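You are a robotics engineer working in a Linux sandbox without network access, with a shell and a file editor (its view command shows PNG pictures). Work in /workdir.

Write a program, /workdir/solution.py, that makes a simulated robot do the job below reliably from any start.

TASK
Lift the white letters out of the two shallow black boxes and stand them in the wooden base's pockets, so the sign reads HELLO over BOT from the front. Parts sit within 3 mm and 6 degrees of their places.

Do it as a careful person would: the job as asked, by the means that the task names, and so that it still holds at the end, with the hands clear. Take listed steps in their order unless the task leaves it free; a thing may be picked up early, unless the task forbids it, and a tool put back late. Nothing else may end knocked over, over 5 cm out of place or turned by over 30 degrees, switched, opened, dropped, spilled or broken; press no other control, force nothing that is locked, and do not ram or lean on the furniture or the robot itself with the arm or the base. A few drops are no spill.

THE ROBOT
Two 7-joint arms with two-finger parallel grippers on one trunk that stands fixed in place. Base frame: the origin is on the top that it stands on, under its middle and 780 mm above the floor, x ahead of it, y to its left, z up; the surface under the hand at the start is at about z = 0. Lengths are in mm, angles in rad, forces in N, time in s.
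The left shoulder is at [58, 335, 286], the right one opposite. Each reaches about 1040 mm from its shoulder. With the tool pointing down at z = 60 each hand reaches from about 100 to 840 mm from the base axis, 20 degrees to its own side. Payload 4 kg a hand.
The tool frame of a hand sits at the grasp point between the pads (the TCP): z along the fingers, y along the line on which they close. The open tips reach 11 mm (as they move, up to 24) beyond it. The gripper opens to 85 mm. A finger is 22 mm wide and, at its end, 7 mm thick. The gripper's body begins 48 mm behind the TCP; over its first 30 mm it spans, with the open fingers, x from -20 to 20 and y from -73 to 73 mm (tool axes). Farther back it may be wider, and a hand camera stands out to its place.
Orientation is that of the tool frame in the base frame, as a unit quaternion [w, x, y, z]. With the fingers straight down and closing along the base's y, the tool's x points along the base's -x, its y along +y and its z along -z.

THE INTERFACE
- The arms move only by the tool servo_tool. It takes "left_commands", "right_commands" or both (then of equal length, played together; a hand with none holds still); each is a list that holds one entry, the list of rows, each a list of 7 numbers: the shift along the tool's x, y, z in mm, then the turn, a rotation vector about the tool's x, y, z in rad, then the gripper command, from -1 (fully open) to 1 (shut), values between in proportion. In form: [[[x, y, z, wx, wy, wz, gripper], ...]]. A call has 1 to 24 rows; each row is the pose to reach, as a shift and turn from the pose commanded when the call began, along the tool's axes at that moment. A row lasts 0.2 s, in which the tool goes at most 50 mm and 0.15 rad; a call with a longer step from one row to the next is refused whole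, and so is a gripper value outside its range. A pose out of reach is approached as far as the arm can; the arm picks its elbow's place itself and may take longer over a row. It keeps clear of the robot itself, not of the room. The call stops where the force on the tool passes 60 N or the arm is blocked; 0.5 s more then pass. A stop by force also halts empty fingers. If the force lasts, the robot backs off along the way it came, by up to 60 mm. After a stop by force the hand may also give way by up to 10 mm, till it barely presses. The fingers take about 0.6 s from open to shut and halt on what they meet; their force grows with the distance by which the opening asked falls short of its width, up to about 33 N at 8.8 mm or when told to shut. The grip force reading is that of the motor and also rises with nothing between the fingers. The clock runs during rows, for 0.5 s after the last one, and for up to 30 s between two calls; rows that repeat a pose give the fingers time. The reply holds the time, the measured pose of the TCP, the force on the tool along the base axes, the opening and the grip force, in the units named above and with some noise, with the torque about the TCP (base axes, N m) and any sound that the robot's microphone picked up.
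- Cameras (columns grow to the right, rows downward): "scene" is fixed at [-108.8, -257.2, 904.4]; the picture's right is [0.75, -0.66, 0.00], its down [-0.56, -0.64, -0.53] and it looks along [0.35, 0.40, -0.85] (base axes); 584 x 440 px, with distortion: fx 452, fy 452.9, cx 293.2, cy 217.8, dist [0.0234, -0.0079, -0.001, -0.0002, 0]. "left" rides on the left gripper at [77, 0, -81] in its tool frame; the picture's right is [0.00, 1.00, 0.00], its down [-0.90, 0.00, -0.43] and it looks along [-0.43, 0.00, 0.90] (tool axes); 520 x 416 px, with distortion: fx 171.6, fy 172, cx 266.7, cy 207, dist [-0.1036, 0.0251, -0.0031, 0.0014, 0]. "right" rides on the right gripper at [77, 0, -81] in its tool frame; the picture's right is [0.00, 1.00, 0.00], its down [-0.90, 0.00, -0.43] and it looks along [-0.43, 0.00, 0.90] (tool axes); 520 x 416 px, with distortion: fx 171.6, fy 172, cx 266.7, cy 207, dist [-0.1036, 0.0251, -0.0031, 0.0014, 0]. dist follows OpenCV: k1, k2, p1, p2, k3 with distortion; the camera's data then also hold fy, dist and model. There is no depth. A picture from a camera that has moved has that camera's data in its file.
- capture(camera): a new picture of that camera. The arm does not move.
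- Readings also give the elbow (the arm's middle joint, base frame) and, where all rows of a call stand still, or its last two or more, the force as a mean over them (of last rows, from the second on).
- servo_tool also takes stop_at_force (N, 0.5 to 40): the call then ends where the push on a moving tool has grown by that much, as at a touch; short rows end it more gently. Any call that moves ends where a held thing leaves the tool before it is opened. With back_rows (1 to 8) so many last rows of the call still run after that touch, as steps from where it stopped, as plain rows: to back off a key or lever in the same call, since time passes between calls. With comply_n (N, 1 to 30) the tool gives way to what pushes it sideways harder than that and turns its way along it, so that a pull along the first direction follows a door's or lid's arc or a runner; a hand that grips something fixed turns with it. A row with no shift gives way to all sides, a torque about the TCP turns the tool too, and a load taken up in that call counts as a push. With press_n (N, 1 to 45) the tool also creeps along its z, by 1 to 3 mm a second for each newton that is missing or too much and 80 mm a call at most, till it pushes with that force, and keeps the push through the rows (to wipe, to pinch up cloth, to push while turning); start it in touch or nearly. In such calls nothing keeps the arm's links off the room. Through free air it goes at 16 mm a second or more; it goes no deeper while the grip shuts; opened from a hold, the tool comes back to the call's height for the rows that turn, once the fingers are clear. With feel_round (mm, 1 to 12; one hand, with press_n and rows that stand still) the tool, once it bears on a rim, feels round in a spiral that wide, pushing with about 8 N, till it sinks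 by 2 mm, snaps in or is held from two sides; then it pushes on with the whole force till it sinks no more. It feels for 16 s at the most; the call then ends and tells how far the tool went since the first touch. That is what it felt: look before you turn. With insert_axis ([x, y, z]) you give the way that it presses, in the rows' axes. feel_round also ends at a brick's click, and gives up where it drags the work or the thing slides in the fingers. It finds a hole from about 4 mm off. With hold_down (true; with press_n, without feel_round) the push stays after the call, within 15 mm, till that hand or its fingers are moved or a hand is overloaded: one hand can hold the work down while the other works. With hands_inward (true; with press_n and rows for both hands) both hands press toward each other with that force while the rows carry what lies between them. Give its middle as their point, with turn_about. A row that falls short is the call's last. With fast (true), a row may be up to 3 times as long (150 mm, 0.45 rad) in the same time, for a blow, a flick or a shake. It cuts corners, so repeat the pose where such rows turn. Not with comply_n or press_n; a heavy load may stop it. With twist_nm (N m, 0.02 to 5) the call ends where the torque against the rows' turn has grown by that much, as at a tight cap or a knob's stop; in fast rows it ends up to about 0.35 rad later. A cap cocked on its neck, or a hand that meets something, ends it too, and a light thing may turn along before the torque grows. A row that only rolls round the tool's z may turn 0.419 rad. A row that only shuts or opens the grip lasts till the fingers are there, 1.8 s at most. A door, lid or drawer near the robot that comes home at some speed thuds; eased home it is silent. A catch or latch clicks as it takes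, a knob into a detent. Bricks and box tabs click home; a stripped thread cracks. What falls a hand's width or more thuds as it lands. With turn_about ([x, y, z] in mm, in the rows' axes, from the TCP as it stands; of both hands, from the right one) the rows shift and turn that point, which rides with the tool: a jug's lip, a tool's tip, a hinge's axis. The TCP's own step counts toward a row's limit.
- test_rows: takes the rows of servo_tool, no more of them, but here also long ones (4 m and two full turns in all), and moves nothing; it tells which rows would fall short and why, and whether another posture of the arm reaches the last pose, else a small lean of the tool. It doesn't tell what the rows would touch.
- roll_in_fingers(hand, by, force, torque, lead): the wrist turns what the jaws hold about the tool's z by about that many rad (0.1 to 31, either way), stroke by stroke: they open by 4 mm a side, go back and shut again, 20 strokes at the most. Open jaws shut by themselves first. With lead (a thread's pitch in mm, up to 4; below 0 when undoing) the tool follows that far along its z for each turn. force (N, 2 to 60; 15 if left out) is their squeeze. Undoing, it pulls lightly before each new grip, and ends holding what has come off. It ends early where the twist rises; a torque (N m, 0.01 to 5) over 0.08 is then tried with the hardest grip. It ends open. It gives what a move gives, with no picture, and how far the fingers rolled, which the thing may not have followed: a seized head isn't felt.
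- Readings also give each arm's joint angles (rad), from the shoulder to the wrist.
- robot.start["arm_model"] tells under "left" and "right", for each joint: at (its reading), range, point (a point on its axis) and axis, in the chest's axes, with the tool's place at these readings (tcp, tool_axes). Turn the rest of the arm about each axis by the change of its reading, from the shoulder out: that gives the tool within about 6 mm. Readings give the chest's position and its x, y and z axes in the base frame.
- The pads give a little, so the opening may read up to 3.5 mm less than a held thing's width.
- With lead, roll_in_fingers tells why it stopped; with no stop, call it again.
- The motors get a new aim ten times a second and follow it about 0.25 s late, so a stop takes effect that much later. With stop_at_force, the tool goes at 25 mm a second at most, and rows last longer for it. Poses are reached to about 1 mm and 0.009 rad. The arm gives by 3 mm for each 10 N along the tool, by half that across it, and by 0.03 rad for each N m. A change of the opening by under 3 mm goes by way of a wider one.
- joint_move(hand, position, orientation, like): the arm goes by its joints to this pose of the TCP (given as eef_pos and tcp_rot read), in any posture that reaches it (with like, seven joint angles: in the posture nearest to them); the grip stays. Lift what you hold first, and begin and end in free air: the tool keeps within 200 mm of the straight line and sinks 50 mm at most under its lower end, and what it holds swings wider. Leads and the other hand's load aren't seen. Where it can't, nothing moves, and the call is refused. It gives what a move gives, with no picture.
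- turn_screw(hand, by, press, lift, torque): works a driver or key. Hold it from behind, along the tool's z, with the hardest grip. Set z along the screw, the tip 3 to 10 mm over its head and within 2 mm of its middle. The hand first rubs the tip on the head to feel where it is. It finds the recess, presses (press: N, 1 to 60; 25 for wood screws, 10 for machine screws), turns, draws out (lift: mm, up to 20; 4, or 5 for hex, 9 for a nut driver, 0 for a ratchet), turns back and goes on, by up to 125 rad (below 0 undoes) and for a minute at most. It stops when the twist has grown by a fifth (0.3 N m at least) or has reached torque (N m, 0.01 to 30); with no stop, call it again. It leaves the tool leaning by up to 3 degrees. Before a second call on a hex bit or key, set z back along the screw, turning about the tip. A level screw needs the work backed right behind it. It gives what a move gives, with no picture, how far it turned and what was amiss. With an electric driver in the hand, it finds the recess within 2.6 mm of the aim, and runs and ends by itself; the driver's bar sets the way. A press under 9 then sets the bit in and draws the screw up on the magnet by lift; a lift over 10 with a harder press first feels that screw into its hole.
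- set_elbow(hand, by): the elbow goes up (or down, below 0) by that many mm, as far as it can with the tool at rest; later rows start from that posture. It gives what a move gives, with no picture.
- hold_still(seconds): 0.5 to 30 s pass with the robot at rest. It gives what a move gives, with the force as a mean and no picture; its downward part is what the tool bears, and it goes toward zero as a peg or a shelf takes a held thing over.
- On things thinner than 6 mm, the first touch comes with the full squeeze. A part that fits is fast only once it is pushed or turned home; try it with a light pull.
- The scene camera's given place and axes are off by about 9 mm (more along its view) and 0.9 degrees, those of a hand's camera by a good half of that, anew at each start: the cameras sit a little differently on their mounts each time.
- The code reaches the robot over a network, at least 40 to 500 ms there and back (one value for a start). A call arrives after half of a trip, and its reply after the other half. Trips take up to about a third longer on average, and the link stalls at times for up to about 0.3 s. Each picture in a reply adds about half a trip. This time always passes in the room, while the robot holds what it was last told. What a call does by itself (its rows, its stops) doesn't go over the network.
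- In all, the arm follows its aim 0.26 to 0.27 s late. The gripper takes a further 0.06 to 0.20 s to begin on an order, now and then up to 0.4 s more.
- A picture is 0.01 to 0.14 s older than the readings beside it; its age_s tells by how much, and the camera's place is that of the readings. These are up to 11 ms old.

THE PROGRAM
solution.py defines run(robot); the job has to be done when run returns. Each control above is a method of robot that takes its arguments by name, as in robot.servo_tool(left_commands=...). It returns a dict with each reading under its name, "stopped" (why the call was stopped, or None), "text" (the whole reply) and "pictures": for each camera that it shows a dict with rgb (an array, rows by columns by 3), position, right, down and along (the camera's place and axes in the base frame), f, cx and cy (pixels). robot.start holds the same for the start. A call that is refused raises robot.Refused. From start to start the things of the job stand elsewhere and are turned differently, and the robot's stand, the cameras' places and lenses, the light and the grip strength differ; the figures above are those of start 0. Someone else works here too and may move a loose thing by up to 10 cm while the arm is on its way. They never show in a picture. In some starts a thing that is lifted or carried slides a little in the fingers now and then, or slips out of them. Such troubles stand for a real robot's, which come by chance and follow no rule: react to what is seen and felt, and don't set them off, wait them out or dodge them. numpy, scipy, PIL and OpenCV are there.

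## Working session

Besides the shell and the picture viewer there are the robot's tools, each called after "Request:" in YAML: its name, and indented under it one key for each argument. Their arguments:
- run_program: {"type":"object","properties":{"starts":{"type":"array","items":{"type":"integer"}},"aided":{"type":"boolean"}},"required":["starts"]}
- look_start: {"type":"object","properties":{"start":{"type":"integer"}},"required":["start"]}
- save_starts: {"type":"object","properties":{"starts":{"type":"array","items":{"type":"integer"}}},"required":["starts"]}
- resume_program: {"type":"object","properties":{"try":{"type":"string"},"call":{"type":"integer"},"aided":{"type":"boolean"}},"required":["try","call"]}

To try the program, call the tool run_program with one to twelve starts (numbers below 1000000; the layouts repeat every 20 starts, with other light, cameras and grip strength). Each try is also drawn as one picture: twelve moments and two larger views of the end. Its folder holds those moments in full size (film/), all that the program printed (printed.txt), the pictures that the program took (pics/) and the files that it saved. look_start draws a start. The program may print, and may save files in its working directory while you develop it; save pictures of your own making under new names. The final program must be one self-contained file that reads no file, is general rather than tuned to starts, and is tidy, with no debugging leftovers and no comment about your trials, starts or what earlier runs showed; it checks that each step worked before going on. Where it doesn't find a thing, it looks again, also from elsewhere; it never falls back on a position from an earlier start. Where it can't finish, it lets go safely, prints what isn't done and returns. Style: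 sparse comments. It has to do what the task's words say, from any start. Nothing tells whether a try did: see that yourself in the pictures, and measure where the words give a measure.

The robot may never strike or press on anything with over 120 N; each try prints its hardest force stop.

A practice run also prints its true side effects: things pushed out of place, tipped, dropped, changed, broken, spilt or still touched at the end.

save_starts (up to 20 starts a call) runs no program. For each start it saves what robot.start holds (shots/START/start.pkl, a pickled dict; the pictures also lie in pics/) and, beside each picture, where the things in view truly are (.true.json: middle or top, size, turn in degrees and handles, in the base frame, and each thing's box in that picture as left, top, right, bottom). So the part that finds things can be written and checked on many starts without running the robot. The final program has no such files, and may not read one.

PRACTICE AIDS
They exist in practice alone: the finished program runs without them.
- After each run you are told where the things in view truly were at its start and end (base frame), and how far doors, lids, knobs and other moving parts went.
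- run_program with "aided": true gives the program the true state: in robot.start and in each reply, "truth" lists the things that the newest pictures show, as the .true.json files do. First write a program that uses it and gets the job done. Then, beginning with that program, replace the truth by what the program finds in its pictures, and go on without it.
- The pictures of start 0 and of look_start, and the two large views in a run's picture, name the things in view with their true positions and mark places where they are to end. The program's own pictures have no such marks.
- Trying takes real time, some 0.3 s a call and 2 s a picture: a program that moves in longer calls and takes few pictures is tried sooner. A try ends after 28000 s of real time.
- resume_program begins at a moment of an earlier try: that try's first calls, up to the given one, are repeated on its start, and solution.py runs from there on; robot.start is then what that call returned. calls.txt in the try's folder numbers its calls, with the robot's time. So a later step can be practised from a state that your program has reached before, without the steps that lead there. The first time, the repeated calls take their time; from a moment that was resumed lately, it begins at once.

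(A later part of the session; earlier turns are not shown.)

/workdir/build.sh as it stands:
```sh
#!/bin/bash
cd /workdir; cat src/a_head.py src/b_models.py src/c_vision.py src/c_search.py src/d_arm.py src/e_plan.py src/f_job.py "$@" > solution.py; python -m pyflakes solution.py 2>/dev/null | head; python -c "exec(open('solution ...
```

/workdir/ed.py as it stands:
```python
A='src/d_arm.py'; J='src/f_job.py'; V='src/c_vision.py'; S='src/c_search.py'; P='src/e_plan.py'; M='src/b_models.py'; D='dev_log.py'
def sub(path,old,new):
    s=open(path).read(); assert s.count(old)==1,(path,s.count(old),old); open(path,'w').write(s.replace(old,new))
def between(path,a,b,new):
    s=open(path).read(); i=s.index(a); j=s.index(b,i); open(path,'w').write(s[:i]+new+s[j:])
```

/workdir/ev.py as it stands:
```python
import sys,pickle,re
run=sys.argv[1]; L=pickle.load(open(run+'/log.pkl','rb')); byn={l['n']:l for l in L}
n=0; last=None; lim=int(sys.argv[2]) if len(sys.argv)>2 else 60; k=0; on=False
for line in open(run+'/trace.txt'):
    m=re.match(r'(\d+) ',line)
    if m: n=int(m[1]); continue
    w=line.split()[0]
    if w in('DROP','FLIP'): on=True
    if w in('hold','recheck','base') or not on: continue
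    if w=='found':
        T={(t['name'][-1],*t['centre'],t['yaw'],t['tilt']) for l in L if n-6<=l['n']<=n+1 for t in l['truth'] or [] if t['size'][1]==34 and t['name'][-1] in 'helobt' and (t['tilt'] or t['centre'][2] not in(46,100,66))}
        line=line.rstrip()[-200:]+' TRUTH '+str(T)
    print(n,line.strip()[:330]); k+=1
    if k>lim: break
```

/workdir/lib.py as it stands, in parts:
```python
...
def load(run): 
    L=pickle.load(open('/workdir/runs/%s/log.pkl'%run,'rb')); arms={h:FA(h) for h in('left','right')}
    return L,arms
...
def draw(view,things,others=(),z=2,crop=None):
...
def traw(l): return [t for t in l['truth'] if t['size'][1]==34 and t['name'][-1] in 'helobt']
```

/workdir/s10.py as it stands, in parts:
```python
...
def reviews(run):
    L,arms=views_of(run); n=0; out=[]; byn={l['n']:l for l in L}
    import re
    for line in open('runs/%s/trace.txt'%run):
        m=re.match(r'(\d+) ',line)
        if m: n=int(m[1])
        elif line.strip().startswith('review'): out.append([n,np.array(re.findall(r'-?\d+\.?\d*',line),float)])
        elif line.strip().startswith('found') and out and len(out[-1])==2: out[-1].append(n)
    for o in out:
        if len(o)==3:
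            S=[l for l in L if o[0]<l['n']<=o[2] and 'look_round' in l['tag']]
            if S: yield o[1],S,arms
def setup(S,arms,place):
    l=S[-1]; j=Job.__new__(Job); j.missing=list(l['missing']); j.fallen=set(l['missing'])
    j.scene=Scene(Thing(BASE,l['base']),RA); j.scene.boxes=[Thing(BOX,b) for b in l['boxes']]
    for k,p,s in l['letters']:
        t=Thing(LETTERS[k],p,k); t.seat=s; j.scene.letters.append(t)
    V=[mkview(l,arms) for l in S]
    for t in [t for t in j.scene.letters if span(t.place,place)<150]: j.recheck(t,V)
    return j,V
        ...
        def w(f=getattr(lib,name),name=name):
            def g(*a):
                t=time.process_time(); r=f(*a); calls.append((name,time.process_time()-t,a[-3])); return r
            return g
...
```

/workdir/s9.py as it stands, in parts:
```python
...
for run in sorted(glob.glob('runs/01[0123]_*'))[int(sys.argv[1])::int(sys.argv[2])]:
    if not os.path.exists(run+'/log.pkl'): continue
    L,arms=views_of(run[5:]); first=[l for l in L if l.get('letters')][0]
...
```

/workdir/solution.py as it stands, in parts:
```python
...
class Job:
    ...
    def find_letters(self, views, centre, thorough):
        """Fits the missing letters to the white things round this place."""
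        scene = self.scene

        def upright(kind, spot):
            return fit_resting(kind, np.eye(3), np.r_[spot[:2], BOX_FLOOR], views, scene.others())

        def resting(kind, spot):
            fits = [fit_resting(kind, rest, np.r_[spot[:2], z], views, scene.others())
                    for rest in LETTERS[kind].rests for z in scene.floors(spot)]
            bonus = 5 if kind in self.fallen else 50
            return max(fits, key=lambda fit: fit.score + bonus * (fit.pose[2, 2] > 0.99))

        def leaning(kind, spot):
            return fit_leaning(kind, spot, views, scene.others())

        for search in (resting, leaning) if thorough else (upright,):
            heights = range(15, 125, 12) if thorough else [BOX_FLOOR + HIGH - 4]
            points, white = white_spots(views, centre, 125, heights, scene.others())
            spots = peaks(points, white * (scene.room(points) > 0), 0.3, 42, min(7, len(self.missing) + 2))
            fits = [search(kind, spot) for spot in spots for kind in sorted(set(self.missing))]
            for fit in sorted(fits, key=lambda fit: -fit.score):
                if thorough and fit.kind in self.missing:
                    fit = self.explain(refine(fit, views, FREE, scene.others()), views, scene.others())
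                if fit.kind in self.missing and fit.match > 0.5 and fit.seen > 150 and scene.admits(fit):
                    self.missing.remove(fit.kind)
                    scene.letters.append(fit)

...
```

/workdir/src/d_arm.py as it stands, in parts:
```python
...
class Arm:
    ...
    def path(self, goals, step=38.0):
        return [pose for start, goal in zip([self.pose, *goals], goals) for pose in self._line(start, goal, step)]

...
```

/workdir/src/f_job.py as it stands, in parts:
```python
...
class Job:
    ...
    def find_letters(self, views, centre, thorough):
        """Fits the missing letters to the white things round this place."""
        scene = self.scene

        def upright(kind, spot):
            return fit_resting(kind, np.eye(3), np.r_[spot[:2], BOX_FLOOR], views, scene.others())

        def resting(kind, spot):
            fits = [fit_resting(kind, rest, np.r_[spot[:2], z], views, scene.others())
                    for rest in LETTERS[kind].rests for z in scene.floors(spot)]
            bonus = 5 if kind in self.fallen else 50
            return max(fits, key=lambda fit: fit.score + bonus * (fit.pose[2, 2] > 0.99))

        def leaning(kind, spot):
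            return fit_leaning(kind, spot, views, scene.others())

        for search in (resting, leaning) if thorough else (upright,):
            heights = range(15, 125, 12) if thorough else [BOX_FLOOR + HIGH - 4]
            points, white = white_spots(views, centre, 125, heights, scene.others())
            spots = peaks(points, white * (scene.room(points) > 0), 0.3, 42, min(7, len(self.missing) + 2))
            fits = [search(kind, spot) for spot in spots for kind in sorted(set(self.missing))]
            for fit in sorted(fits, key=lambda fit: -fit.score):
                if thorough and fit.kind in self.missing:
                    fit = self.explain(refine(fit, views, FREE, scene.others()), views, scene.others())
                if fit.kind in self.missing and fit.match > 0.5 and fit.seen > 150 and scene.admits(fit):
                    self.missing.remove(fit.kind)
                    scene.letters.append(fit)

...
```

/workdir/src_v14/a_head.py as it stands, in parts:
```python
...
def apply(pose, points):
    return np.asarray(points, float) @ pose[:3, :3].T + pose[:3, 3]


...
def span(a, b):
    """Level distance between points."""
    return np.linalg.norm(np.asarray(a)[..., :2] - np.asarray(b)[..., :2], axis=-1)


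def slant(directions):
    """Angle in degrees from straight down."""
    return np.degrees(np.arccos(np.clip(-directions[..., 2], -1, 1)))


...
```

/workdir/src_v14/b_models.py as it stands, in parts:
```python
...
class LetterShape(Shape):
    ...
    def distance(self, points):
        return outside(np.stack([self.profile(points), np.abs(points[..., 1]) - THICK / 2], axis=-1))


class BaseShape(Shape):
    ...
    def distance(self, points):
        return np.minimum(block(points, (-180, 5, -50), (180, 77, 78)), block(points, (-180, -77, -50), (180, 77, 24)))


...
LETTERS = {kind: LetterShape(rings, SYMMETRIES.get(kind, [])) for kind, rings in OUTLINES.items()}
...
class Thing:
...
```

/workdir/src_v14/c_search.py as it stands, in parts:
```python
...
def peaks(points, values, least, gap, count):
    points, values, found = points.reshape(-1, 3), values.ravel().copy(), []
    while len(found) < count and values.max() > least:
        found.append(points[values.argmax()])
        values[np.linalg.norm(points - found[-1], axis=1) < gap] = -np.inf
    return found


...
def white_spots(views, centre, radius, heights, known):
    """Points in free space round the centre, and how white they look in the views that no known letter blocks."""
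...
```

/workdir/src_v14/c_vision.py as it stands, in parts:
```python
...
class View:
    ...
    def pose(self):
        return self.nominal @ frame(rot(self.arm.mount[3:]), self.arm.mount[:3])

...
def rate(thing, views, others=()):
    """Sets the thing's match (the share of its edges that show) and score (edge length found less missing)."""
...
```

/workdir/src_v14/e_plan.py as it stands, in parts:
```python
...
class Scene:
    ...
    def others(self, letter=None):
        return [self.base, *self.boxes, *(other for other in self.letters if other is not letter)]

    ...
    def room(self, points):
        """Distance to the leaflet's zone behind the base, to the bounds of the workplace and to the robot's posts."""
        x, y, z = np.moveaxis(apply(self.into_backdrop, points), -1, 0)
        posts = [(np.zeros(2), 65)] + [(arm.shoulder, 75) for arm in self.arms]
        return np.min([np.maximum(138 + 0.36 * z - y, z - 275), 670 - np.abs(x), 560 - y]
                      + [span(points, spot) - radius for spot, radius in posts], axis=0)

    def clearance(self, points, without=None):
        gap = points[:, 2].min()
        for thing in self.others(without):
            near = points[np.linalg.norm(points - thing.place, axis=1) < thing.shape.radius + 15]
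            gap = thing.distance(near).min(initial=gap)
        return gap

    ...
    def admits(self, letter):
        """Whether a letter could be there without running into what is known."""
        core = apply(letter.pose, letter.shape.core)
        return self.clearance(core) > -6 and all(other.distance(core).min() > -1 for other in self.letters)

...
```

```bash
cd /workdir && cat > s11.py <<'E'
from s10 import *
for run in sorted(glob.glob('runs/01[0235]_*'))[int(sys.argv[1])::2]:
    if not os.path.exists(run+'/log.pkl') or not os.path.exists(run+'/trace.txt'): continue
    run=run[5:]
    for place,S,arms in reviews(run):
        j,V=setup(S,arms,place)
        if not j.missing: continue
        T=list({(t['name'],tuple(t['centre'])):t for l in S for t in traw(l)}.values())
        T=[q for q in T if not any(np.linalg.norm(x.place-q['centre'])<12 for x in j.scene.letters) and span(q['centre'],place)<150 and q['name'][-1].upper() in j.missing]
        points,white=white_spots(V,place,125,range(15,125,12),j.scene.others()); w=white*(j.scene.room(points)>0)
        sp=peaks(points,w,0.3,42,7); vals=[w[np.all(points==s,axis=-1)][0] for s in sp]
        print(run[-3:],S[0]['n'],''.join(j.missing),[(q['name'][-1],q['tilt']) for q in T],' '.join('%.2f@%d'%(v,min([999]+[np.linalg.norm(s-q['centre']) for q in T])) for s,v in zip(sp,vals)),flush=True)
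E
export OMP_NUM_THREADS=1; (python s11.py 0 > a.txt 2>&1 &) ; python s11.py 1 > b.txt 2>&1; sleep 20; sort a.txt b.txt | cut -c1-130
```

```text
312 172 LB [('l', 80), ('b', 0)] 1.00@33 1.00@38 1.00@7 1.00@25 1.00@40 0.74@48 0.69@53
312 176 B [] 0.76@999 0.69@999 0.69@999 0.68@999 0.67@999 0.66@999 0.64@999
312 186 B [] 0.64@999 0.62@999 0.60@999 0.58@999 0.58@999 0.54@999 0.51@999
312 196 B [('b', 0)] 1.00@57 1.00@25 1.00@41 0.79@55 0.76@51 0.72@68 0.70@69
312 266 E [] 0.83@999 0.65@999 0.64@999 0.63@999 0.63@999 0.63@999 0.63@999
312 270 E [] 0.77@999 0.71@999 0.70@999 0.69@999 0.67@999 0.67@999 0.66@999
312 279 E [] 0.63@999 0.61@999 0.60@999 0.59@999 0.52@999 0.50@999 0.49@999
312 288 E [] 1.00@999 0.80@999 0.77@999 0.76@999 0.74@999 0.66@999 0.65@999
313 167 H [('h', 137)] 0.92@24 0.87@43 0.84@27 0.69@142 0.66@78 0.65@153 0.65@181
313 70 O [('o', 105)] 1.00@35 1.00@20 1.00@48 0.99@23 0.95@58 0.93@35 0.93@106
314 221 T [('t', 69)] 1.00@24 1.00@35 0.99@74 0.77@31 0.58@85 0.57@136 0.57@103
314 71 T [('t', 69)] 1.00@24 1.00@30 0.68@127 0.66@39 0.63@72 0.61@56 0.59@66
315 170 L [('l', 90)] 1.00@22 1.00@32 0.99@120 0.81@135 0.79@99 0.75@95 0.74@100
315 176 L [] 0.65@999 0.65@999 0.65@999 0.64@999 0.63@999 0.62@999 0.62@999
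315 185 L [] 0.58@999 0.55@999 0.53@999 0.53@999 0.53@999 0.51@999 0.49@999
315 194 L [] 0.69@999 0.63@999 0.63@999 0.62@999 0.60@999 0.60@999 0.59@999
315 213 L [('l', 90)] 1.00@21 0.78@135 0.66@107 0.59@132 0.59@179 0.59@30 0.59@157
315 281 O [] 0.64@999 0.61@999 0.59@999 0.59@999 0.59@999 0.57@999 0.56@999
315 285 O [] 0.72@999 0.65@999 0.65@999 0.64@999 0.63@999 0.63@999 0.63@999
315 297 O [] 0.58@999 0.56@999 0.54@999 0.54@999 0.54@999 0.53@999 0.50@999
315 306 O [] 0.64@999 0.63@999 0.57@999 0.56@999 0.56@999 0.56@999 0.55@999
315 322 O [] 0.73@999 0.58@999 0.57@999 0.56@999 0.56@999 0.55@999 0.54@999
315 336 O [] 0.59@999 0.56@999 0.56@999 0.55@999 0.55@999 0.55@999 0.54@999
315 345 O [] 0.77@999 0.70@999 0.65@999 0.65@999 0.65@999 0.65@999 0.64@999
315 356 O [] 0.52@999 0.50@999 0.50@999 0.49@999 0.49@999 0.48@999 0.48@999
315 365 O [] 0.89@999 0.88@999 0.85@999 0.85@999 0.84@999 0.83@999 0.83@999
315 374 O [('o', 104)] 1.00@17 1.00@29 0.75@73 0.54@66 0.54@122 0.54@106 0.52@51
316 124 O [('o', 30)] 1.00@23 1.00@22 0.94@118 0.90@118 0.85@82 0.83@94 0.76@144
316 96 O [('o', 0)] 1.00@13 0.99@31 0.81@121 0.73@54 0.73@120 0.72@123 0.71@104
317 128 L [('l', 0)] 1.00@22 1.00@28 0.84@107 0.73@96 0.67@156 0.67@69 0.66@152
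317 183 B [('b', 180)] 1.00@34 0.97@19 0.79@174 0.70@160 0.66@212 0.66@233 0.65@177
317 95 O [('o', 44)] 1.00@96 1.00@53 1.00@26 1.00@25 1.00@37 0.94@99 0.87@116
318 122 L [('l', 90)] 1.00@28 1.00@17 1.00@33 0.92@44 0.83@67 0.80@92 0.80@42
318 148 L [('l', 52)] 1.00@146 1.00@22 0.99@26 0.98@25 0.89@127 0.85@48 0.76@62
318 215 H [('h', 0)] 1.00@16 1.00@26 0.96@34 0.78@126 0.75@132 0.75@127 0.75@51
318 348 L [('l', 90)] 1.00@25 1.00@19 0.69@115 0.67@140 0.65@121 0.64@106 0.64@107
319 142 L [('l', 90)] 1.00@26 0.95@34 0.84@20 0.75@39 0.70@61 0.70@97 0.65@88
319 200 E [('e', 0)] 1.00@30 1.00@24 1.00@58 0.59@107 0.59@98 0.57@77 0.56@99
501 161 OE [('e', 0), ('o', 133)] 1.00@42 1.00@46 1.00@13 0.95@46 0.92@28 0.57@32 0.55@164
504 116 B [('b', 180)] 1.00@12 1.00@34 0.79@65 0.73@192 0.68@165 0.67@163 0.65@174
506 166 L [] 0.99@999 0.88@999 0.83@999 0.81@999 0.76@999 0.71@999 0.70@999
506 62 T [('t', 0)] 1.00@11 1.00@48 0.64@126 0.55@127 0.52@99 0.45@116 0.44@125
507 132 B [('b', 0)] 1.00@20 1.00@23 0.66@38 0.64@141 0.62@116 0.62@143 0.62@135
507 197 H [('h', 8)] 1.00@19 0.98@28 0.93@30 0.67@101 0.67@59 0.59@147 0.58@124
509 69 T [('t', 0)] 1.00@21 1.00@26 0.85@34 0.78@62 0.76@71 0.67@62 0.65@139
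513 181 H [('h', 90)] 1.00@28 0.83@122 0.79@135 0.74@70 0.72@135 0.71@111 0.69@160
513 51 O [('o', 0)] 1.00@12 1.00@40 0.77@105 0.73@84 0.72@111 0.67@96 0.61@105
517 108 L [('l', 0)] 0.99@29 0.84@85 0.74@124 0.72@19 0.65@78 0.64@90 0.64@146
520 112 L [('l', 90)] 0.99@36 0.94@30 0.78@208 0.77@64 0.71@195 0.67@138 0.66@148
520 322 B [('b', 90)] 1.00@20 0.96@60 0.92@27 0.87@34 0.72@144 0.69@130 0.59@132
522 88 T [('t', 180)] 1.00@21 0.99@26 0.90@27 0.78@62 0.73@140 0.70@102 0.69@147
524 168 H [('h', 0)] 1.00@27 1.00@27 0.94@32 0.80@59 0.67@124 0.64@125 0.63@124
524 86 O [('o', 0)] 1.00@25 1.00@18 0.99@45 0.81@131 0.74@104 0.74@145 0.70@121
531 163 L [('l', 160)] 0.82@68 0.77@86 0.70@111 0.69@96 0.69@73 0.67@63 0.63@88
533 193 H [('h', 0)] 1.00@13 1.00@43 0.96@60 0.72@93 0.70@35 0.68@177 0.66@156
533 97 T [('t', 0)] 1.00@16 0.99@39 0.96@116 0.96@104 0.96@70 0.93@70 0.92@132
539 119 B [('b', 0)] 1.00@10 0.99@57 0.96@42 0.87@46 0.84@74 0.79@76 0.78@87
539 229 E [('e', 0)] 1.00@35 1.00@27 0.99@58 0.73@122 0.72@134 0.72@122 0.71@92
540 142 O [('o', 0)] 1.00@23 1.00@25 1.00@53 0.83@55 0.76@128 0.70@120 0.70@124
540 184 O [('o', 0)] 1.00@21 1.00@25 0.95@28 0.88@126 0.83@117 0.75@128 0.74@124
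540 229 HLE [('h', 0), ('l', 0)] 1.00@15 1.00@22 1.00@38 1.00@33 0.92@22 0.82@62 0.79@48
540 233 E [] 0.90@999 0.79@999 0.78@999 0.77@999 0.76@999 0.76@999 0.75@999
540 239 E [('e', 0)] 1.00@27 1.00@22 0.91@137 0.68@132 0.66@124 0.64@134 0.64@137
545 117 O [('o', 16)] 1.00@27 1.00@17 0.97@47 0.68@123 0.64@105 0.63@116 0.63@126
545 137 O [('o', 0)] 1.00@4 1.00@41 0.67@111 0.65@108 0.65@80 0.64@94 0.64@114
545 181 HLE [('h', 0), ('l', 0)] 1.00@20 1.00@14 1.00@32 0.83@46 0.74@55 0.63@86 0.62@86
545 185 E [] 0.79@999 0.71@999 0.69@999 0.68@999 0.66@999 0.65@999 0.64@999
545 193 E [('e', 0)] 1.00@29 1.00@33 0.52@135 0.49@124 0.49@110 0.47@132 0.46@123
545 208 E [('e', 0)] 1.00@34 1.00@23 0.77@51 0.56@91 0.55@73 0.47@219 0.46@26
548 143 HLE [('h', 0), ('l', 0)] 1.00@25 1.00@37 1.00@36 0.95@32 0.77@17 0.51@72 0.51@70
548 147 E [] 0.76@999 0.68@999 0.60@999 0.59@999 0.57@999 0.57@999 0.56@999
548 155 E [('e', 0)] 1.00@26 1.00@23 0.94@58 0.70@70 0.56@121 0.56@124 0.55@124
548 172 E [('e', 0)] 1.00@32 1.00@23 1.00@61 0.55@130 0.55@101 0.53@81 0.52@71
548 202 E [('e', 0)] 1.00@19 0.82@102 0.76@65 0.74@129 0.70@89 0.69@108 0.62@97
548 230 E [('e', 0)] 1.00@29 0.76@92 0.74@115 0.73@63 0.70@118 0.68@37 0.67@81
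552 184 O [('o', 47)] 1.00@37 1.00@26 1.00@82 0.94@28 0.93@101 0.80@65 0.79@121
552 218 O [('o', 0)] 1.00@25 1.00@29 0.99@29 0.99@97 0.94@91 0.91@60 0.89@118
552 222 ELT [('e', 0), ('l', 0)] 1.00@28 1.00@21 0.81@59 0.54@108 0.53@124 0.53@98 0.52@17
552 233 T [] 0.92@999 0.84@999 0.78@999 0.64@999 0.58@999 0.56@999 0.49@999
552 242 T [('t', 180)] 1.00@14 0.91@46 0.77@126 0.76@29 0.72@100 0.67@93 0.61@126
552 66 T [('t', 180)] 1.00@24 0.97@26 0.81@50 0.80@117 0.78@30 0.73@68 0.72@101
554 186 L [('l', 0)] 1.00@22 1.00@35 0.55@123 0.52@126 0.51@96 0.50@111 0.50@85
554 206 E [('e', 90)] 1.00@23 0.88@51 0.70@19 0.53@83 0.53@99 0.51@81 0.51@89
554 250 HOE [('h', 0)] 1.00@7 1.00@38 0.99@38 0.98@50 0.61@135 0.55@127 0.54@128
554 254 OE [('e', 90), ('o', 0)] 1.00@31 1.00@27 0.96@58 0.91@29 0.80@25 0.70@27 0.54@117
```

```bash
cd /workdir && cat > e4.py <<'E'
from ed import *
sub(J,'''        for search in (resting, leaning) if thorough else (upright,):
''','''        for search, whiteness, most in [(resting, 0.3, 42), (leaning, 0.8, 6)] if thorough else [(upright, 0.3, 42)]:
''')
sub(J,'''            spots = peaks(points, white * (scene.room(points) > 0), 0.3, 42, min(7, len(self.missing) + 2))
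            fits = [search(kind, spot) for spot in spots for kind in sorted(set(self.missing))]
''','''            spots = peaks(points, white * (scene.room(points) > 0), whiteness, 42, min(7, len(self.missing) + 2))
            kinds = sorted(set(self.missing), key=lambda kind: (kind not in self.fallen, kind))
            fits = [search(kind, spot) for spot, kind in list(itertools.product(spots, kinds))[:most]]
''')
E
python e4.py && ./build.sh && awk 'length>120{print FILENAME": "FNR}' solution.py; export OMP_NUM_THREADS=1; (python s10.py 013_start531 010_start314 010_start318 015_start545 > a.txt 2>&1; echo done >> a.txt) & python s10.py 010_start313 010_start317 015_start554 012_start501 015_start552 > b.txt 2>&1; wait; cat a.txt b.txt | cut -c1-170
```

```text
1497 solution.py
531 163 L t33 [('rest', 30, 8), ('lean', 1, 24)] [] lean spots [(278, -41, 39)]
314 71 T t6 [('rest', 20, 5), ('lean', 0, 0)] [('T', [265, 172, 45], 0.74, 0)] lean spots []
314 221 T t4 [('rest', 12, 4), ('lean', 0, 0)] [('T', [174, 224, 21], 0.77, 0)] lean spots []
318 122 L t11 [('rest', 36, 11), ('lean', 0, 0)] [('L', [289, -125, 47], 0.69, 1)] lean spots []
318 148 L t5 [('rest', 18, 5), ('lean', 0, 0)] [('L', [387, 367, 51], 0.51, 28)] lean spots []
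318 209  t0 [('rest', 0, 0), ('lean', 0, 0)] [] lean spots []
318 215 H t5 [('rest', 12, 5), ('lean', 0, 0)] [('H', [266, -305, 66], 0.72, 0)] lean spots []
318 348 L t7 [('rest', 24, 7), ('lean', 0, 0)] [('L', [322, 344, 60], 0.62, 0)] lean spots []
545 117 O t8 [('rest', 24, 7), ('lean', 0, 0)] [('O', [380, -312, 67], 0.8, 1)] lean spots []
545 137 O t13 [('rest', 40, 13), ('lean', 0, 0)] [('O', [356, -307, 66], 0.76, 0)] lean spots []
545 181 HLE t25 [('rest', 80, 25), ('lean', 0, 0)] [('H', [346, -403, 66], 0.69, 0), ('L', [305, -298, 66], 0.75, 0)] lean spots []
545 185 E t17 [('rest', 30, 17), ('lean', 0, 0)] [] lean spots []
545 193 E t8 [('rest', 18, 8), ('lean', 0, 0)] [('E', [265, 361, 66], 0.63, 0)] lean spots []
545 208 E t7 [('rest', 18, 6), ('lean', 0, 0)] [('E', [294, 266, 66], 0.69, 0)] lean spots []
done
313 70 O t36 [('rest', 40, 12), ('lean', 3, 23)] [('O', [205, -173, 45], 0.65, 0)] lean spots [(187, -180, 15), (205, -192, 51), (226, -184, 87)]
313 167 H t56 [('rest', 12, 4), ('lean', 3, 51)] [('H', [391, 175, 33], 0.82, 0)] lean spots [(382, 152, 27), (385, 194, 51), (391, 158, 75)]
317 95 O t41 [('rest', 48, 15), ('lean', 3, 25)] [('O', [329, -129, 89], 0.78, 1)] lean spots [(268, -145, 15), (292, -142, 51), (312, -151, 87)]
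317 128 L t10 [('rest', 30, 9), ('lean', 0, 0)] [('L', [289, -192, 66], 0.73, 0)] lean spots []
317 183 B t9 [('rest', 24, 8), ('lean', 0, 0)] [('B', [320, -255, 66], 0.8, 0)] lean spots []
554 186 L t6 [('rest', 18, 6), ('lean', 0, 0)] [('L', [299, 339, 66], 0.76, 0)] lean spots []
554 206 E t76 [('rest', 24, 9), ('lean', 2, 66)] [('E', [202, 238, 27], 0.67, 1)] lean spots [(188, 256, 27), (212, 274, 63)]
554 250 HOE t40 [('rest', 126, 39), ('lean', 0, 0)] [('H', [379, -306, 66], 0.71, 0)] lean spots []
554 254 OE t29 [('rest', 70, 29), ('lean', 0, 0)] [('E', [273, 429, 61], 0.74, 0), ('O', [207, 357, 66], 0.73, 1)] lean spots []
554 263  t0 [('rest', 0, 0), ('lean', 0, 0)] [] lean spots []
501 161 OE t56 [('rest', 70, 23), ('lean', 1, 33)] [('O', [215, 349, 68], 0.74, 1), ('E', [200, 406, 68], 0.57, 1)] lean spots [(187, 392, 87)]
552 66 T t4 [('rest', 12, 4), ('lean', 0, 0)] [('T', [137, -38, 29], 0.8, 1)] lean spots []
552 184 O t14 [('rest', 40, 13), ('lean', 0, 0)] [('O', [306, -110, 101], 0.8, 0)] lean spots []
552 218 O t13 [('rest', 40, 12), ('lean', 0, 0)] [('O', [305, -107, 100], 0.76, 0)] lean spots []
552 222 ELT t40 [('rest', 96, 39), ('lean', 0, 0)] [('E', [207, 388, 66], 0.77, 1)] lean spots []
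552 233 T t42 [('rest', 12, 5), ('lean', 2, 36)] [] lean spots [(411, 252, 27), (417, 294, 123)]
552 242 T t7 [('rest', 16, 6), ('lean', 0, 0)] [('T', [313, -237, 67], 0.7, 0)] lean spots []
```

```bash
cd /workdir && python ev.py runs/013_start531 14 | cut -c1-260; cat > e5.py <<'E'
from ed import *
sub(J,'''        for search, whiteness, most in [(resting, 0.3, 42), (leaning, 0.8, 6)] if thorough else [(upright, 0.3, 42)]:
''','''        # Each stage: the search, the whiteness worth trying, the most fits to make and the match to ask for.
        stages = [(resting, 0.3, 42, 0.62), (leaning, 0.8, 6, 0.5)] if thorough else [(upright, 0.3, 42, 0.5)]
        fits = []
        for search, whiteness, most, match in stages:
''')
sub(J,"            fits = [search(kind, spot) for spot, kind in list","            fits += [search(kind, spot) for spot, kind in list")
sub(J,"fit.match > 0.5 and fit.seen > 150","fit.match > match and fit.seen > 150")
E
python e5.py && ./build.sh; export OMP_NUM_THREADS=1; python s10.py 010_start318 012_start504 012_start509 > a.txt 2>&1 & python s10.py 012_start501 013_start520 012_start513 > b.txt 2>&1; wait; cat a.txt b.txt | cut -c1-150
```

```text
121 FLIP B [1. 0. 0.]
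121 == right B [ 290.2 -301.9   65.8] -> None [ 328.4 -191.4   63.1] grasp [21.3  0.  16.1] 34 lean 40.0
140 == right L [ 254.1 -224.5   65.8] -> 2 [356.2  80.3 100. ] grasp [-6.5  0.   8.6] 34 lean 15.0
152 DROP L 0.68 [321.5 -11.6 208.4]
154 review [321.5 -11.7 208.4]
166 ', [346.0, -262.0, 66.0], 0.81, 0), ('E', [232.0, 424.0, 66.0], 0.67, 1), ('T', [268.0, 10.0, 47.0], 0.61, 3), ('B', [329.0, -190.0, 64.0], 0.52, 90), ('L', [315.0, 13.0, 60.0], 0.62, 161)] missing [] TRUTH {('t', 269.0, 10.0, 47.0, 90.0, 5), ('l', 315.0, 
166 == right H [ 345.6 -262.3   65.8] -> 0 [356.  217.9 100. ] grasp [14.  0. 10.] 34 lean 0.0
183 == left E [231.5 424.1  66.3] -> 1 [356.1 149.1 100. ] grasp [ 2.9  0.  13.8] 34 lean 19.0
206 == left L [315.2  13.1  59.9] -> None [283.3 397.8  59.3] grasp [  4.1   0.  -33.8] 34 lean 16.0
227 == left T [268.3  10.   46.7] -> 7 [273.1  11.5  46. ] grasp [-11.    0.   16.3] 34 lean 10.0
249 == right B [ 329.  -190.3   64.2] -> None [ 309.8 -241.8   66. ] grasp [ 9.4  0.  10.5] 34 lean 40.0
274 == right B [ 311.1 -244.    66.4] -> 5 [272.9 148.9  46.1] grasp [-2.  0. 22.] 34 lean 0.0
295 == left L [286.4 396.5  61.1] -> None [283.3 397.8  66. ] grasp [ 9.4  0.  10.5] 34 lean 40.0
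318 == left L [281.8 400.9  66.4] -> 2 [356.2  80.3 100. ] grasp [-12.   0.  14.] 34 lean 1.0
1500 solution.py
318 122 L t12 [('rest', 36, 12), ('lean', 0, 0)] [('L', [289, -125, 47], 0.69, 1)] lean spots []
318 148 L t90 [('rest', 18, 5), ('lean', 3, 84)] [('L', [377, 353, 74], 0.78, 0)] lean spots [(366, 333, 87), (378, 351, 51), (462, 243, 27)]
318 209  t0 [('rest', 0, 0), ('lean', 0, 0)] [] lean spots []
318 215 H t6 [('rest', 12, 5), ('lean', 0, 0)] [('H', [266, -305, 66], 0.72, 0)] lean spots []
318 348 L t65 [('rest', 24, 8), ('lean', 2, 57)] [('L', [322, 344, 60], 0.62, 0)] lean spots [(312, 322, 51), (324, 356, 75)]
504 116 B t11 [('rest', 30, 10), ('lean', 0, 0)] [('B', [215, -426, 66], 0.7, 0)] lean spots []
504 203  t0 [('rest', 0, 0), ('lean', 0, 0)] [] lean spots []
504 207  t0 [('rest', 0, 0), ('lean', 0, 0)] [] lean spots []
509 69 T t9 [('rest', 24, 9), ('lean', 0, 0)] [('T', [281, 255, 54], 0.84, 1)] lean spots []
501 161 OE t57 [('rest', 70, 23), ('lean', 1, 33)] [('O', [215, 349, 68], 0.74, 1), ('E', [200, 406, 68], 0.57, 1)] lean spots [(187, 392, 87)]
520 112 L t68 [('rest', 30, 9), ('lean', 2, 58)] [('L', [382, 146, 26], 0.72, 0)] lean spots [(362, 175, 15), (365, 151, 51)]
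520 128  t0 [('rest', 0, 0), ('lean', 0, 0)] [] lean spots []
520 143  t0 [('rest', 0, 0), ('lean', 0, 0)] [] lean spots []
520 322 B t7 [('rest', 18, 6), ('lean', 0, 0)] [('B', [274, 475, 53], 0.68, 2)] lean spots []
520 430  t0 [('rest', 0, 0), ('lean', 0, 0)] [] lean spots []
513 51 O t14 [('rest', 40, 14), ('lean', 0, 0)] [('O', [254, -234, 66], 0.72, 0)] lean spots []
513 181 H t8 [('rest', 20, 7), ('lean', 0, 0)] [('H', [372, 72, 17], 0.76, 0)] lean spots []
```

```bash
cd /workdir && python - <<'E'
from ed import *
sub(J,"(leaning, 0.8, 6, 0.5)","(leaning, 0.65, 4, 0.5)")
E
./build.sh; export OMP_NUM_THREADS=1; python s10.py 013_start531 012_start501 > a.txt 2>&1 & python s10.py 015_start554 > b.txt 2>&1; wait; cat a.txt b.txt | cut -c1-190
```

```text
1500 solution.py
531 163 L t114 [('rest', 30, 12), ('lean', 3, 102)] [] lean spots [(278, -41, 39), (382, 97, 87), (386, 55, 87)]
501 161 OE t79 [('rest', 70, 30), ('lean', 1, 48)] [('O', [215, 349, 68], 0.74, 1), ('E', [200, 406, 68], 0.57, 1)] lean spots [(187, 392, 87)]
554 186 L t8 [('rest', 18, 8), ('lean', 0, 0)] [('L', [299, 339, 66], 0.76, 0)] lean spots []
554 206 E t144 [('rest', 24, 11), ('lean', 3, 132)] [('E', [202, 238, 27], 0.67, 1)] lean spots [(188, 256, 27), (212, 274, 63), (221, 230, 27)]
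554 250 HOE t62 [('rest', 126, 60), ('lean', 0, 0)] [('H', [379, -306, 66], 0.71, 0)] lean spots []
554 254 OE t41 [('rest', 70, 41), ('lean', 0, 0)] [('E', [273, 429, 61], 0.74, 0), ('O', [207, 357, 66], 0.73, 1)] lean spots []
554 263  t0 [('rest', 0, 0), ('lean', 0, 0)] [] lean spots []
```

```bash
cd /workdir && cat > s12.py <<'E'
from s10 import *
place,S,arms=next(reviews('013_start531')); j,V=setup(S,arms,place)
print([(x.kind,x.place.round(),x.seat) for x in j.scene.letters if span(x.place,place)<170],j.missing,place)
ex=Job.explain
def explain(s,fit,views,others):
    r=ex(s,fit,views,others); core=apply(r.pose,r.shape.core)
    print(r.kind,r.place.round(),'tilt %.0f match %.2f seen %.0f'%(slant(-r.pose[:3,2]),r.match,r.seen),'clear %.1f'%s.scene.clearance(core),'letters %.1f'%min(o.distance(core).min() for o in s.scene.letters),flush=True); return r
Job.explain=explain
j.find_letters(V,place,True)
points,white=white_spots(V,place,125,range(15,125,12),j.scene.others()); w=white*(j.scene.room(points)>0)
print([(s.round().tolist(),round(float(w[np.all(points==s,axis=-1)][0]),2)) for s in peaks(points,w,0.3,42,7)])
L=pickle.load(open('runs/013_start531/log.pkl','rb')); l=[l for l in L if l['n']>166][0]; p=[p for k,p,s in l['letters'] if k=='L' and s is None][0]
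t=rate(Thing(LETTERS['L'],p,'L'),V,j.scene.others()); print('logged pose',t.match,t.seen,j.scene.admits(t))
ims=[draw(v,[t],j.scene.others(),z=3,crop=(t.place,70)) for v in V]; cv2.imwrite('s12.png',np.hstack(ims)[...,::-1])
E
OMP_NUM_THREADS=1 python s12.py
```

```text
[('T', array([268.,  10.,  46.]), 7), ('O', array([273.,  80.,  46.]), 6), ('L', array([357.,  11., 100.]), 3), ('O', array([357., -57., 100.]), 4)] ['L'] [321.5 -11.7 208.4]
L [369.  98.  17.] tilt 90 match 0.93 seen 63 clear -35.0 letters 49.4
L [369.  98.  17.] tilt 90 match 0.93 seen 63 clear -35.0 letters 49.4
L [299. -10.  38.] tilt 122 match 0.23 seen 218 clear -10.4 letters -2.0
L [364.  89.  78.] tilt 103 match 0.57 seen 688 clear -20.4 letters 29.8
L [369.  98.  17.] tilt 90 match 0.93 seen 63 clear -35.0 letters 49.4
L [369.  98.  17.] tilt 90 match 0.93 seen 63 clear -35.0 letters 49.4
L [358.  75.  52.] tilt 171 match 0.81 seen 203 clear -35.1 letters 24.0
L [259. -60.  24.] tilt 98 match 0.56 seen 273 clear -16.5 letters 24.6
L [299. -10.  38.] tilt 122 match 0.23 seen 218 clear -10.4 letters -2.0
[([278.0, -41.0, 39.0], 0.82), ([386.0, 55.0, 87.0], 0.77), ([382.0, 97.0, 87.0], 0.7), ([310.0, 109.0, 51.0], 0.69), ([332.0, 79.0, 87.0], 0.69), ([298.0, -47.0, 75.0], 0.67), ([230.0, 34.0, 63.0], 0.63)]Traceback (most recent call last):
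  File "/workdir/s12.py", line 12, in <module>
    L=pickle.load(open('runs/013_start531/log.pkl','rb')); l=[l for l in L if l['n']>166][0]; p=[p for k,p,s in l['letters'] if k=='L' and s is None][0]
                                                                                                ~~~~~~~~~~~~~~~~~~~~~~~~~~~~~~~~~~~~~~~~~~~~~~~~~~~~~^^^
IndexError: list index out of range
```

View /workdir/s12.png

```text
The path /workdir/s12.png does not exist. Please provide a valid path.
```

```bash
cd /workdir && awk '$1==152{p=1} $1==168{p=0} p' runs/013_start531/trace.txt | cut -c1-130 | grep -v "servo_tool\|joint_move"; grep -n "^   review" runs/013_start531/trace.txt; python - <<'E'
import pickle,numpy as np
np.set_printoptions(precision=1,suppress=True)
L=pickle.load(open('/workdir/runs/013_start531/log.pkl','rb'))
for l in L:
    if 150<l['n']<212: print(l['n'],l['tag'][:32],l['missing'],[(k,p[:3,3].round().tolist(),s) for k,p,s in l['letters'] if k in 'LT'],[(t['centre'],t['tilt']) for t in l['truth'] if t['name']=='letter l'])
E
```

```text
   DROP L 0.68 [321.5 -11.6 208.4]
   review [321.5 -11.7 208.4]
   base was [315.3  80.3   0. ] -89.93
   base [315.3  80.3   0. ] -89.93
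   recheck T [268.3  10.   46.7] None True
   recheck O [272.9  80.5  46. ] 6 True
   recheck L [356.6  11.5 100. ] 3 True
   recheck O [357.2 -57.2  99.9] 4 True
   found [('H', [346.0, -262.0, 66.0], 0.81, 0), ('E', [232.0, 424.0, 66.0], 0.67, 1), ('T', [268.0, 10.0, 47.0], 0.61, 3), ('B', 
   == right H [ 345.6 -262.3   65.8] -> 0 [356.  217.9 100. ] grasp [14.  0. 10.] 34 lean 0.0
139:   review [321.5 -11.7 208.4]
156 look<look_at_base<note_base<revi ['L'] [('T', [273.0, 12.0, 46.0], 7), ('L', [357.0, 11.0, 100.0], 3)] [([315.0, 13.0, 60.0], 160), ([356.0, 11.0, 100.0], 0)]
158 look<look_at_base<note_base<revi ['L'] [('T', [273.0, 12.0, 46.0], 7), ('L', [357.0, 11.0, 100.0], 3)] [([315.0, 13.0, 60.0], 160), ([356.0, 11.0, 100.0], 0)]
160 look<look_at_base<note_base<revi ['L'] [('T', [273.0, 12.0, 46.0], 7), ('L', [357.0, 11.0, 100.0], 3)] [([315.0, 13.0, 60.0], 160), ([356.0, 11.0, 100.0], 0)]
163 look<look_round<review<advance ['L'] [('T', [273.0, 12.0, 46.0], 7), ('L', [357.0, 11.0, 100.0], 3)] [([315.0, 13.0, 60.0], 160), ([356.0, 11.0, 100.0], 0)]
165 look<look_round<review<advance ['L'] [('T', [273.0, 12.0, 46.0], 7), ('L', [357.0, 11.0, 100.0], 3)] [([315.0, 13.0, 60.0], 160), ([356.0, 11.0, 100.0], 0)]
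167 look<look_round<review<advance ['L'] [('T', [273.0, 12.0, 46.0], 7), ('L', [357.0, 11.0, 100.0], 3)] [([315.0, 13.0, 60.0], 160), ([356.0, 11.0, 100.0], 0)]
170 pick<advance [] [('T', [268.0, 10.0, 47.0], None), ('L', [357.0, 12.0, 100.0], 3), ('L', [315.0, 13.0, 60.0], None)] [([315.0, 13.0, 60.0], 160), ([356.0, 11.0, 100.0], 0)]
172 pick<advance [] [('T', [268.0, 10.0, 47.0], None), ('L', [357.0, 12.0, 100.0], 3), ('L', [315.0, 13.0, 60.0], None)] [([315.0, 13.0, 60.0], 160), ([356.0, 11.0, 100.0], 0)]
175 track<check_hold<advance [] [('T', [268.0, 10.0, 47.0], None), ('L', [357.0, 12.0, 100.0], 3), ('L', [315.0, 13.0, 60.0], None)] [([315.0, 13.0, 60.0], 160), ([356.0, 11.0, 100.0], 0)]
178 track<check_hold<put<put [] [('T', [268.0, 10.0, 47.0], None), ('L', [357.0, 12.0, 100.0], 3), ('L', [315.0, 13.0, 60.0], None)] [([315.0, 13.0, 60.0], 160), ([356.0, 11.0, 100.0], 0)]
181 track<insert<put<put [] [('T', [268.0, 10.0, 47.0], None), ('L', [357.0, 12.0, 100.0], 3), ('L', [315.0, 13.0, 60.0], None)] [([315.0, 13.0, 60.0], 160), ([356.0, 11.0, 100.0], 0)]
184 put<put<advance [] [('T', [268.0, 10.0, 47.0], None), ('L', [357.0, 12.0, 100.0], 3), ('L', [315.0, 13.0, 60.0], None)] [([315.0, 13.0, 60.0], 160), ([356.0, 11.0, 100.0], 0)]
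191 pick<advance [] [('T', [268.0, 10.0, 47.0], None), ('L', [357.0, 12.0, 100.0], 3), ('L', [315.0, 13.0, 60.0], None)] [([315.0, 13.0, 60.0], 160), ([356.0, 11.0, 100.0], 0)]
193 pick<advance [] [('T', [268.0, 10.0, 47.0], None), ('L', [357.0, 12.0, 100.0], 3), ('L', [315.0, 13.0, 60.0], None)] [([315.0, 13.0, 60.0], 160), ([356.0, 11.0, 100.0], 0)]
196 track<check_hold<advance [] [('T', [268.0, 10.0, 47.0], None), ('L', [357.0, 12.0, 100.0], 3), ('L', [315.0, 13.0, 60.0], None)] [([315.0, 13.0, 60.0], 160), ([356.0, 11.0, 100.0], 0)]
201 track<check_hold<put<put [] [('T', [268.0, 10.0, 47.0], None), ('L', [357.0, 12.0, 100.0], 3), ('L', [315.0, 13.0, 60.0], None)] [([315.0, 13.0, 60.0], 160), ([356.0, 11.0, 100.0], 0)]
204 track<insert<put<put [] [('T', [268.0, 10.0, 47.0], None), ('L', [357.0, 12.0, 100.0], 3), ('L', [315.0, 13.0, 60.0], None)] [([315.0, 13.0, 60.0], 160), ([356.0, 11.0, 100.0], 0)]
207 put<put<advance [] [('T', [268.0, 10.0, 47.0], None), ('L', [357.0, 12.0, 100.0], 3), ('L', [315.0, 13.0, 60.0], None)] [([315.0, 13.0, 60.0], 160), ([356.0, 11.0, 100.0], 0)]
211 pick<advance [] [('T', [268.0, 10.0, 47.0], None), ('L', [357.0, 12.0, 100.0], 3), ('L', [315.0, 13.0, 60.0], None)] [([315.0, 13.0, 60.0], 160), ([356.0, 11.0, 100.0], 0)]
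```

```bash
cd /workdir && sed -i "s/o\[0\]<l\['n'\]<=o\[2\]/o[0]<l['n']<=o[2]+1/" s10.py; export OMP_NUM_THREADS=1; (python s11.py 0 > a.txt 2>&1; python s10.py 013_start531 > c.txt 2>&1) & python s11.py 1 > b.txt 2>&1; python s10.py 012_start501 010_start317 > d.txt 2>&1; wait; python - <<'E'
import re
real=[];false=[]
for line in open('/workdir/a.txt').readlines()+open('/workdir/b.txt').readlines():
    P=[(float(a),int(b)) for a,b in re.findall(r'([\d.]+)@(\d+)',line)]
    near=[(v,i) for i,(v,d) in enumerate(P) if d<45]
    if '[]' in line: false.append(P[0][0] if P else 0)
    else: real.append((max(near) if near else (0,9),line[:8]))
print('real',len(real),sorted(real)[:8]); print('worst rank',sorted((r[0][1],r[1]) for r in real)[-5:]); print('false',sorted(false))
E
cat c.txt d.txt | cut -c1-170
```

```text
real 61 [((0.76, 5), '315 170 '), ((0.91, 0), '313 167 '), ((0.91, 0), '531 163 '), ((0.95, 0), '520 112 '), ((0.96, 0), '548 230 '), ((0.97, 0), '507 197 '), ((0.99, 0), '517 108 '), ((0.99, 0), '554 206 ')]
worst rank [(1, '554 254 '), (2, '313 70 O'), (2, '540 229 '), (3, '312 172 '), (5, '315 170 ')]
false [0.5, 0.52, 0.56, 0.56, 0.56, 0.58, 0.59, 0.6, 0.61, 0.64, 0.64, 0.65, 0.68, 0.69, 0.73, 0.73, 0.75, 0.75, 0.75, 0.77, 0.79, 0.86, 0.92]
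531 163 L t166 [('rest', 36, 18), ('lean', 3, 147)] [('L', [315, 13, 60], 0.62, 0)] lean spots [(304, 4, 27), (308, 112, 39), (320, 13, 87)]
501 161 O t14 [('rest', 24, 13), ('lean', 0, 0)] [('O', [215, 349, 68], 0.79, 1)] lean spots []
317 95 O t70 [('rest', 56, 29), ('lean', 3, 40)] [('O', [329, -130, 88], 0.79, 0)] lean spots [(294, -31, 75), (318, -109, 99), (322, -151, 99)]
317 128 L t18 [('rest', 30, 17), ('lean', 0, 0)] [('L', [289, -192, 66], 0.73, 0)] lean spots []
317 183 B t14 [('rest', 18, 13), ('lean', 0, 0)] [('B', [321, -255, 66], 0.78, 0)] lean spots []
```

```bash
cd /workdir && ./build.sh && wc -l solution.py && awk 'length>120' solution.py | wc -l && python -m pyflakes solution.py 2>&1 | head; grep -n "open(\|pickle\|truth\|imwrite\|\.save\|dev_" solution.py | head
```

```text
1500 solution.py
1500 solution.py
0
python3.13: No module named pyflakes
```

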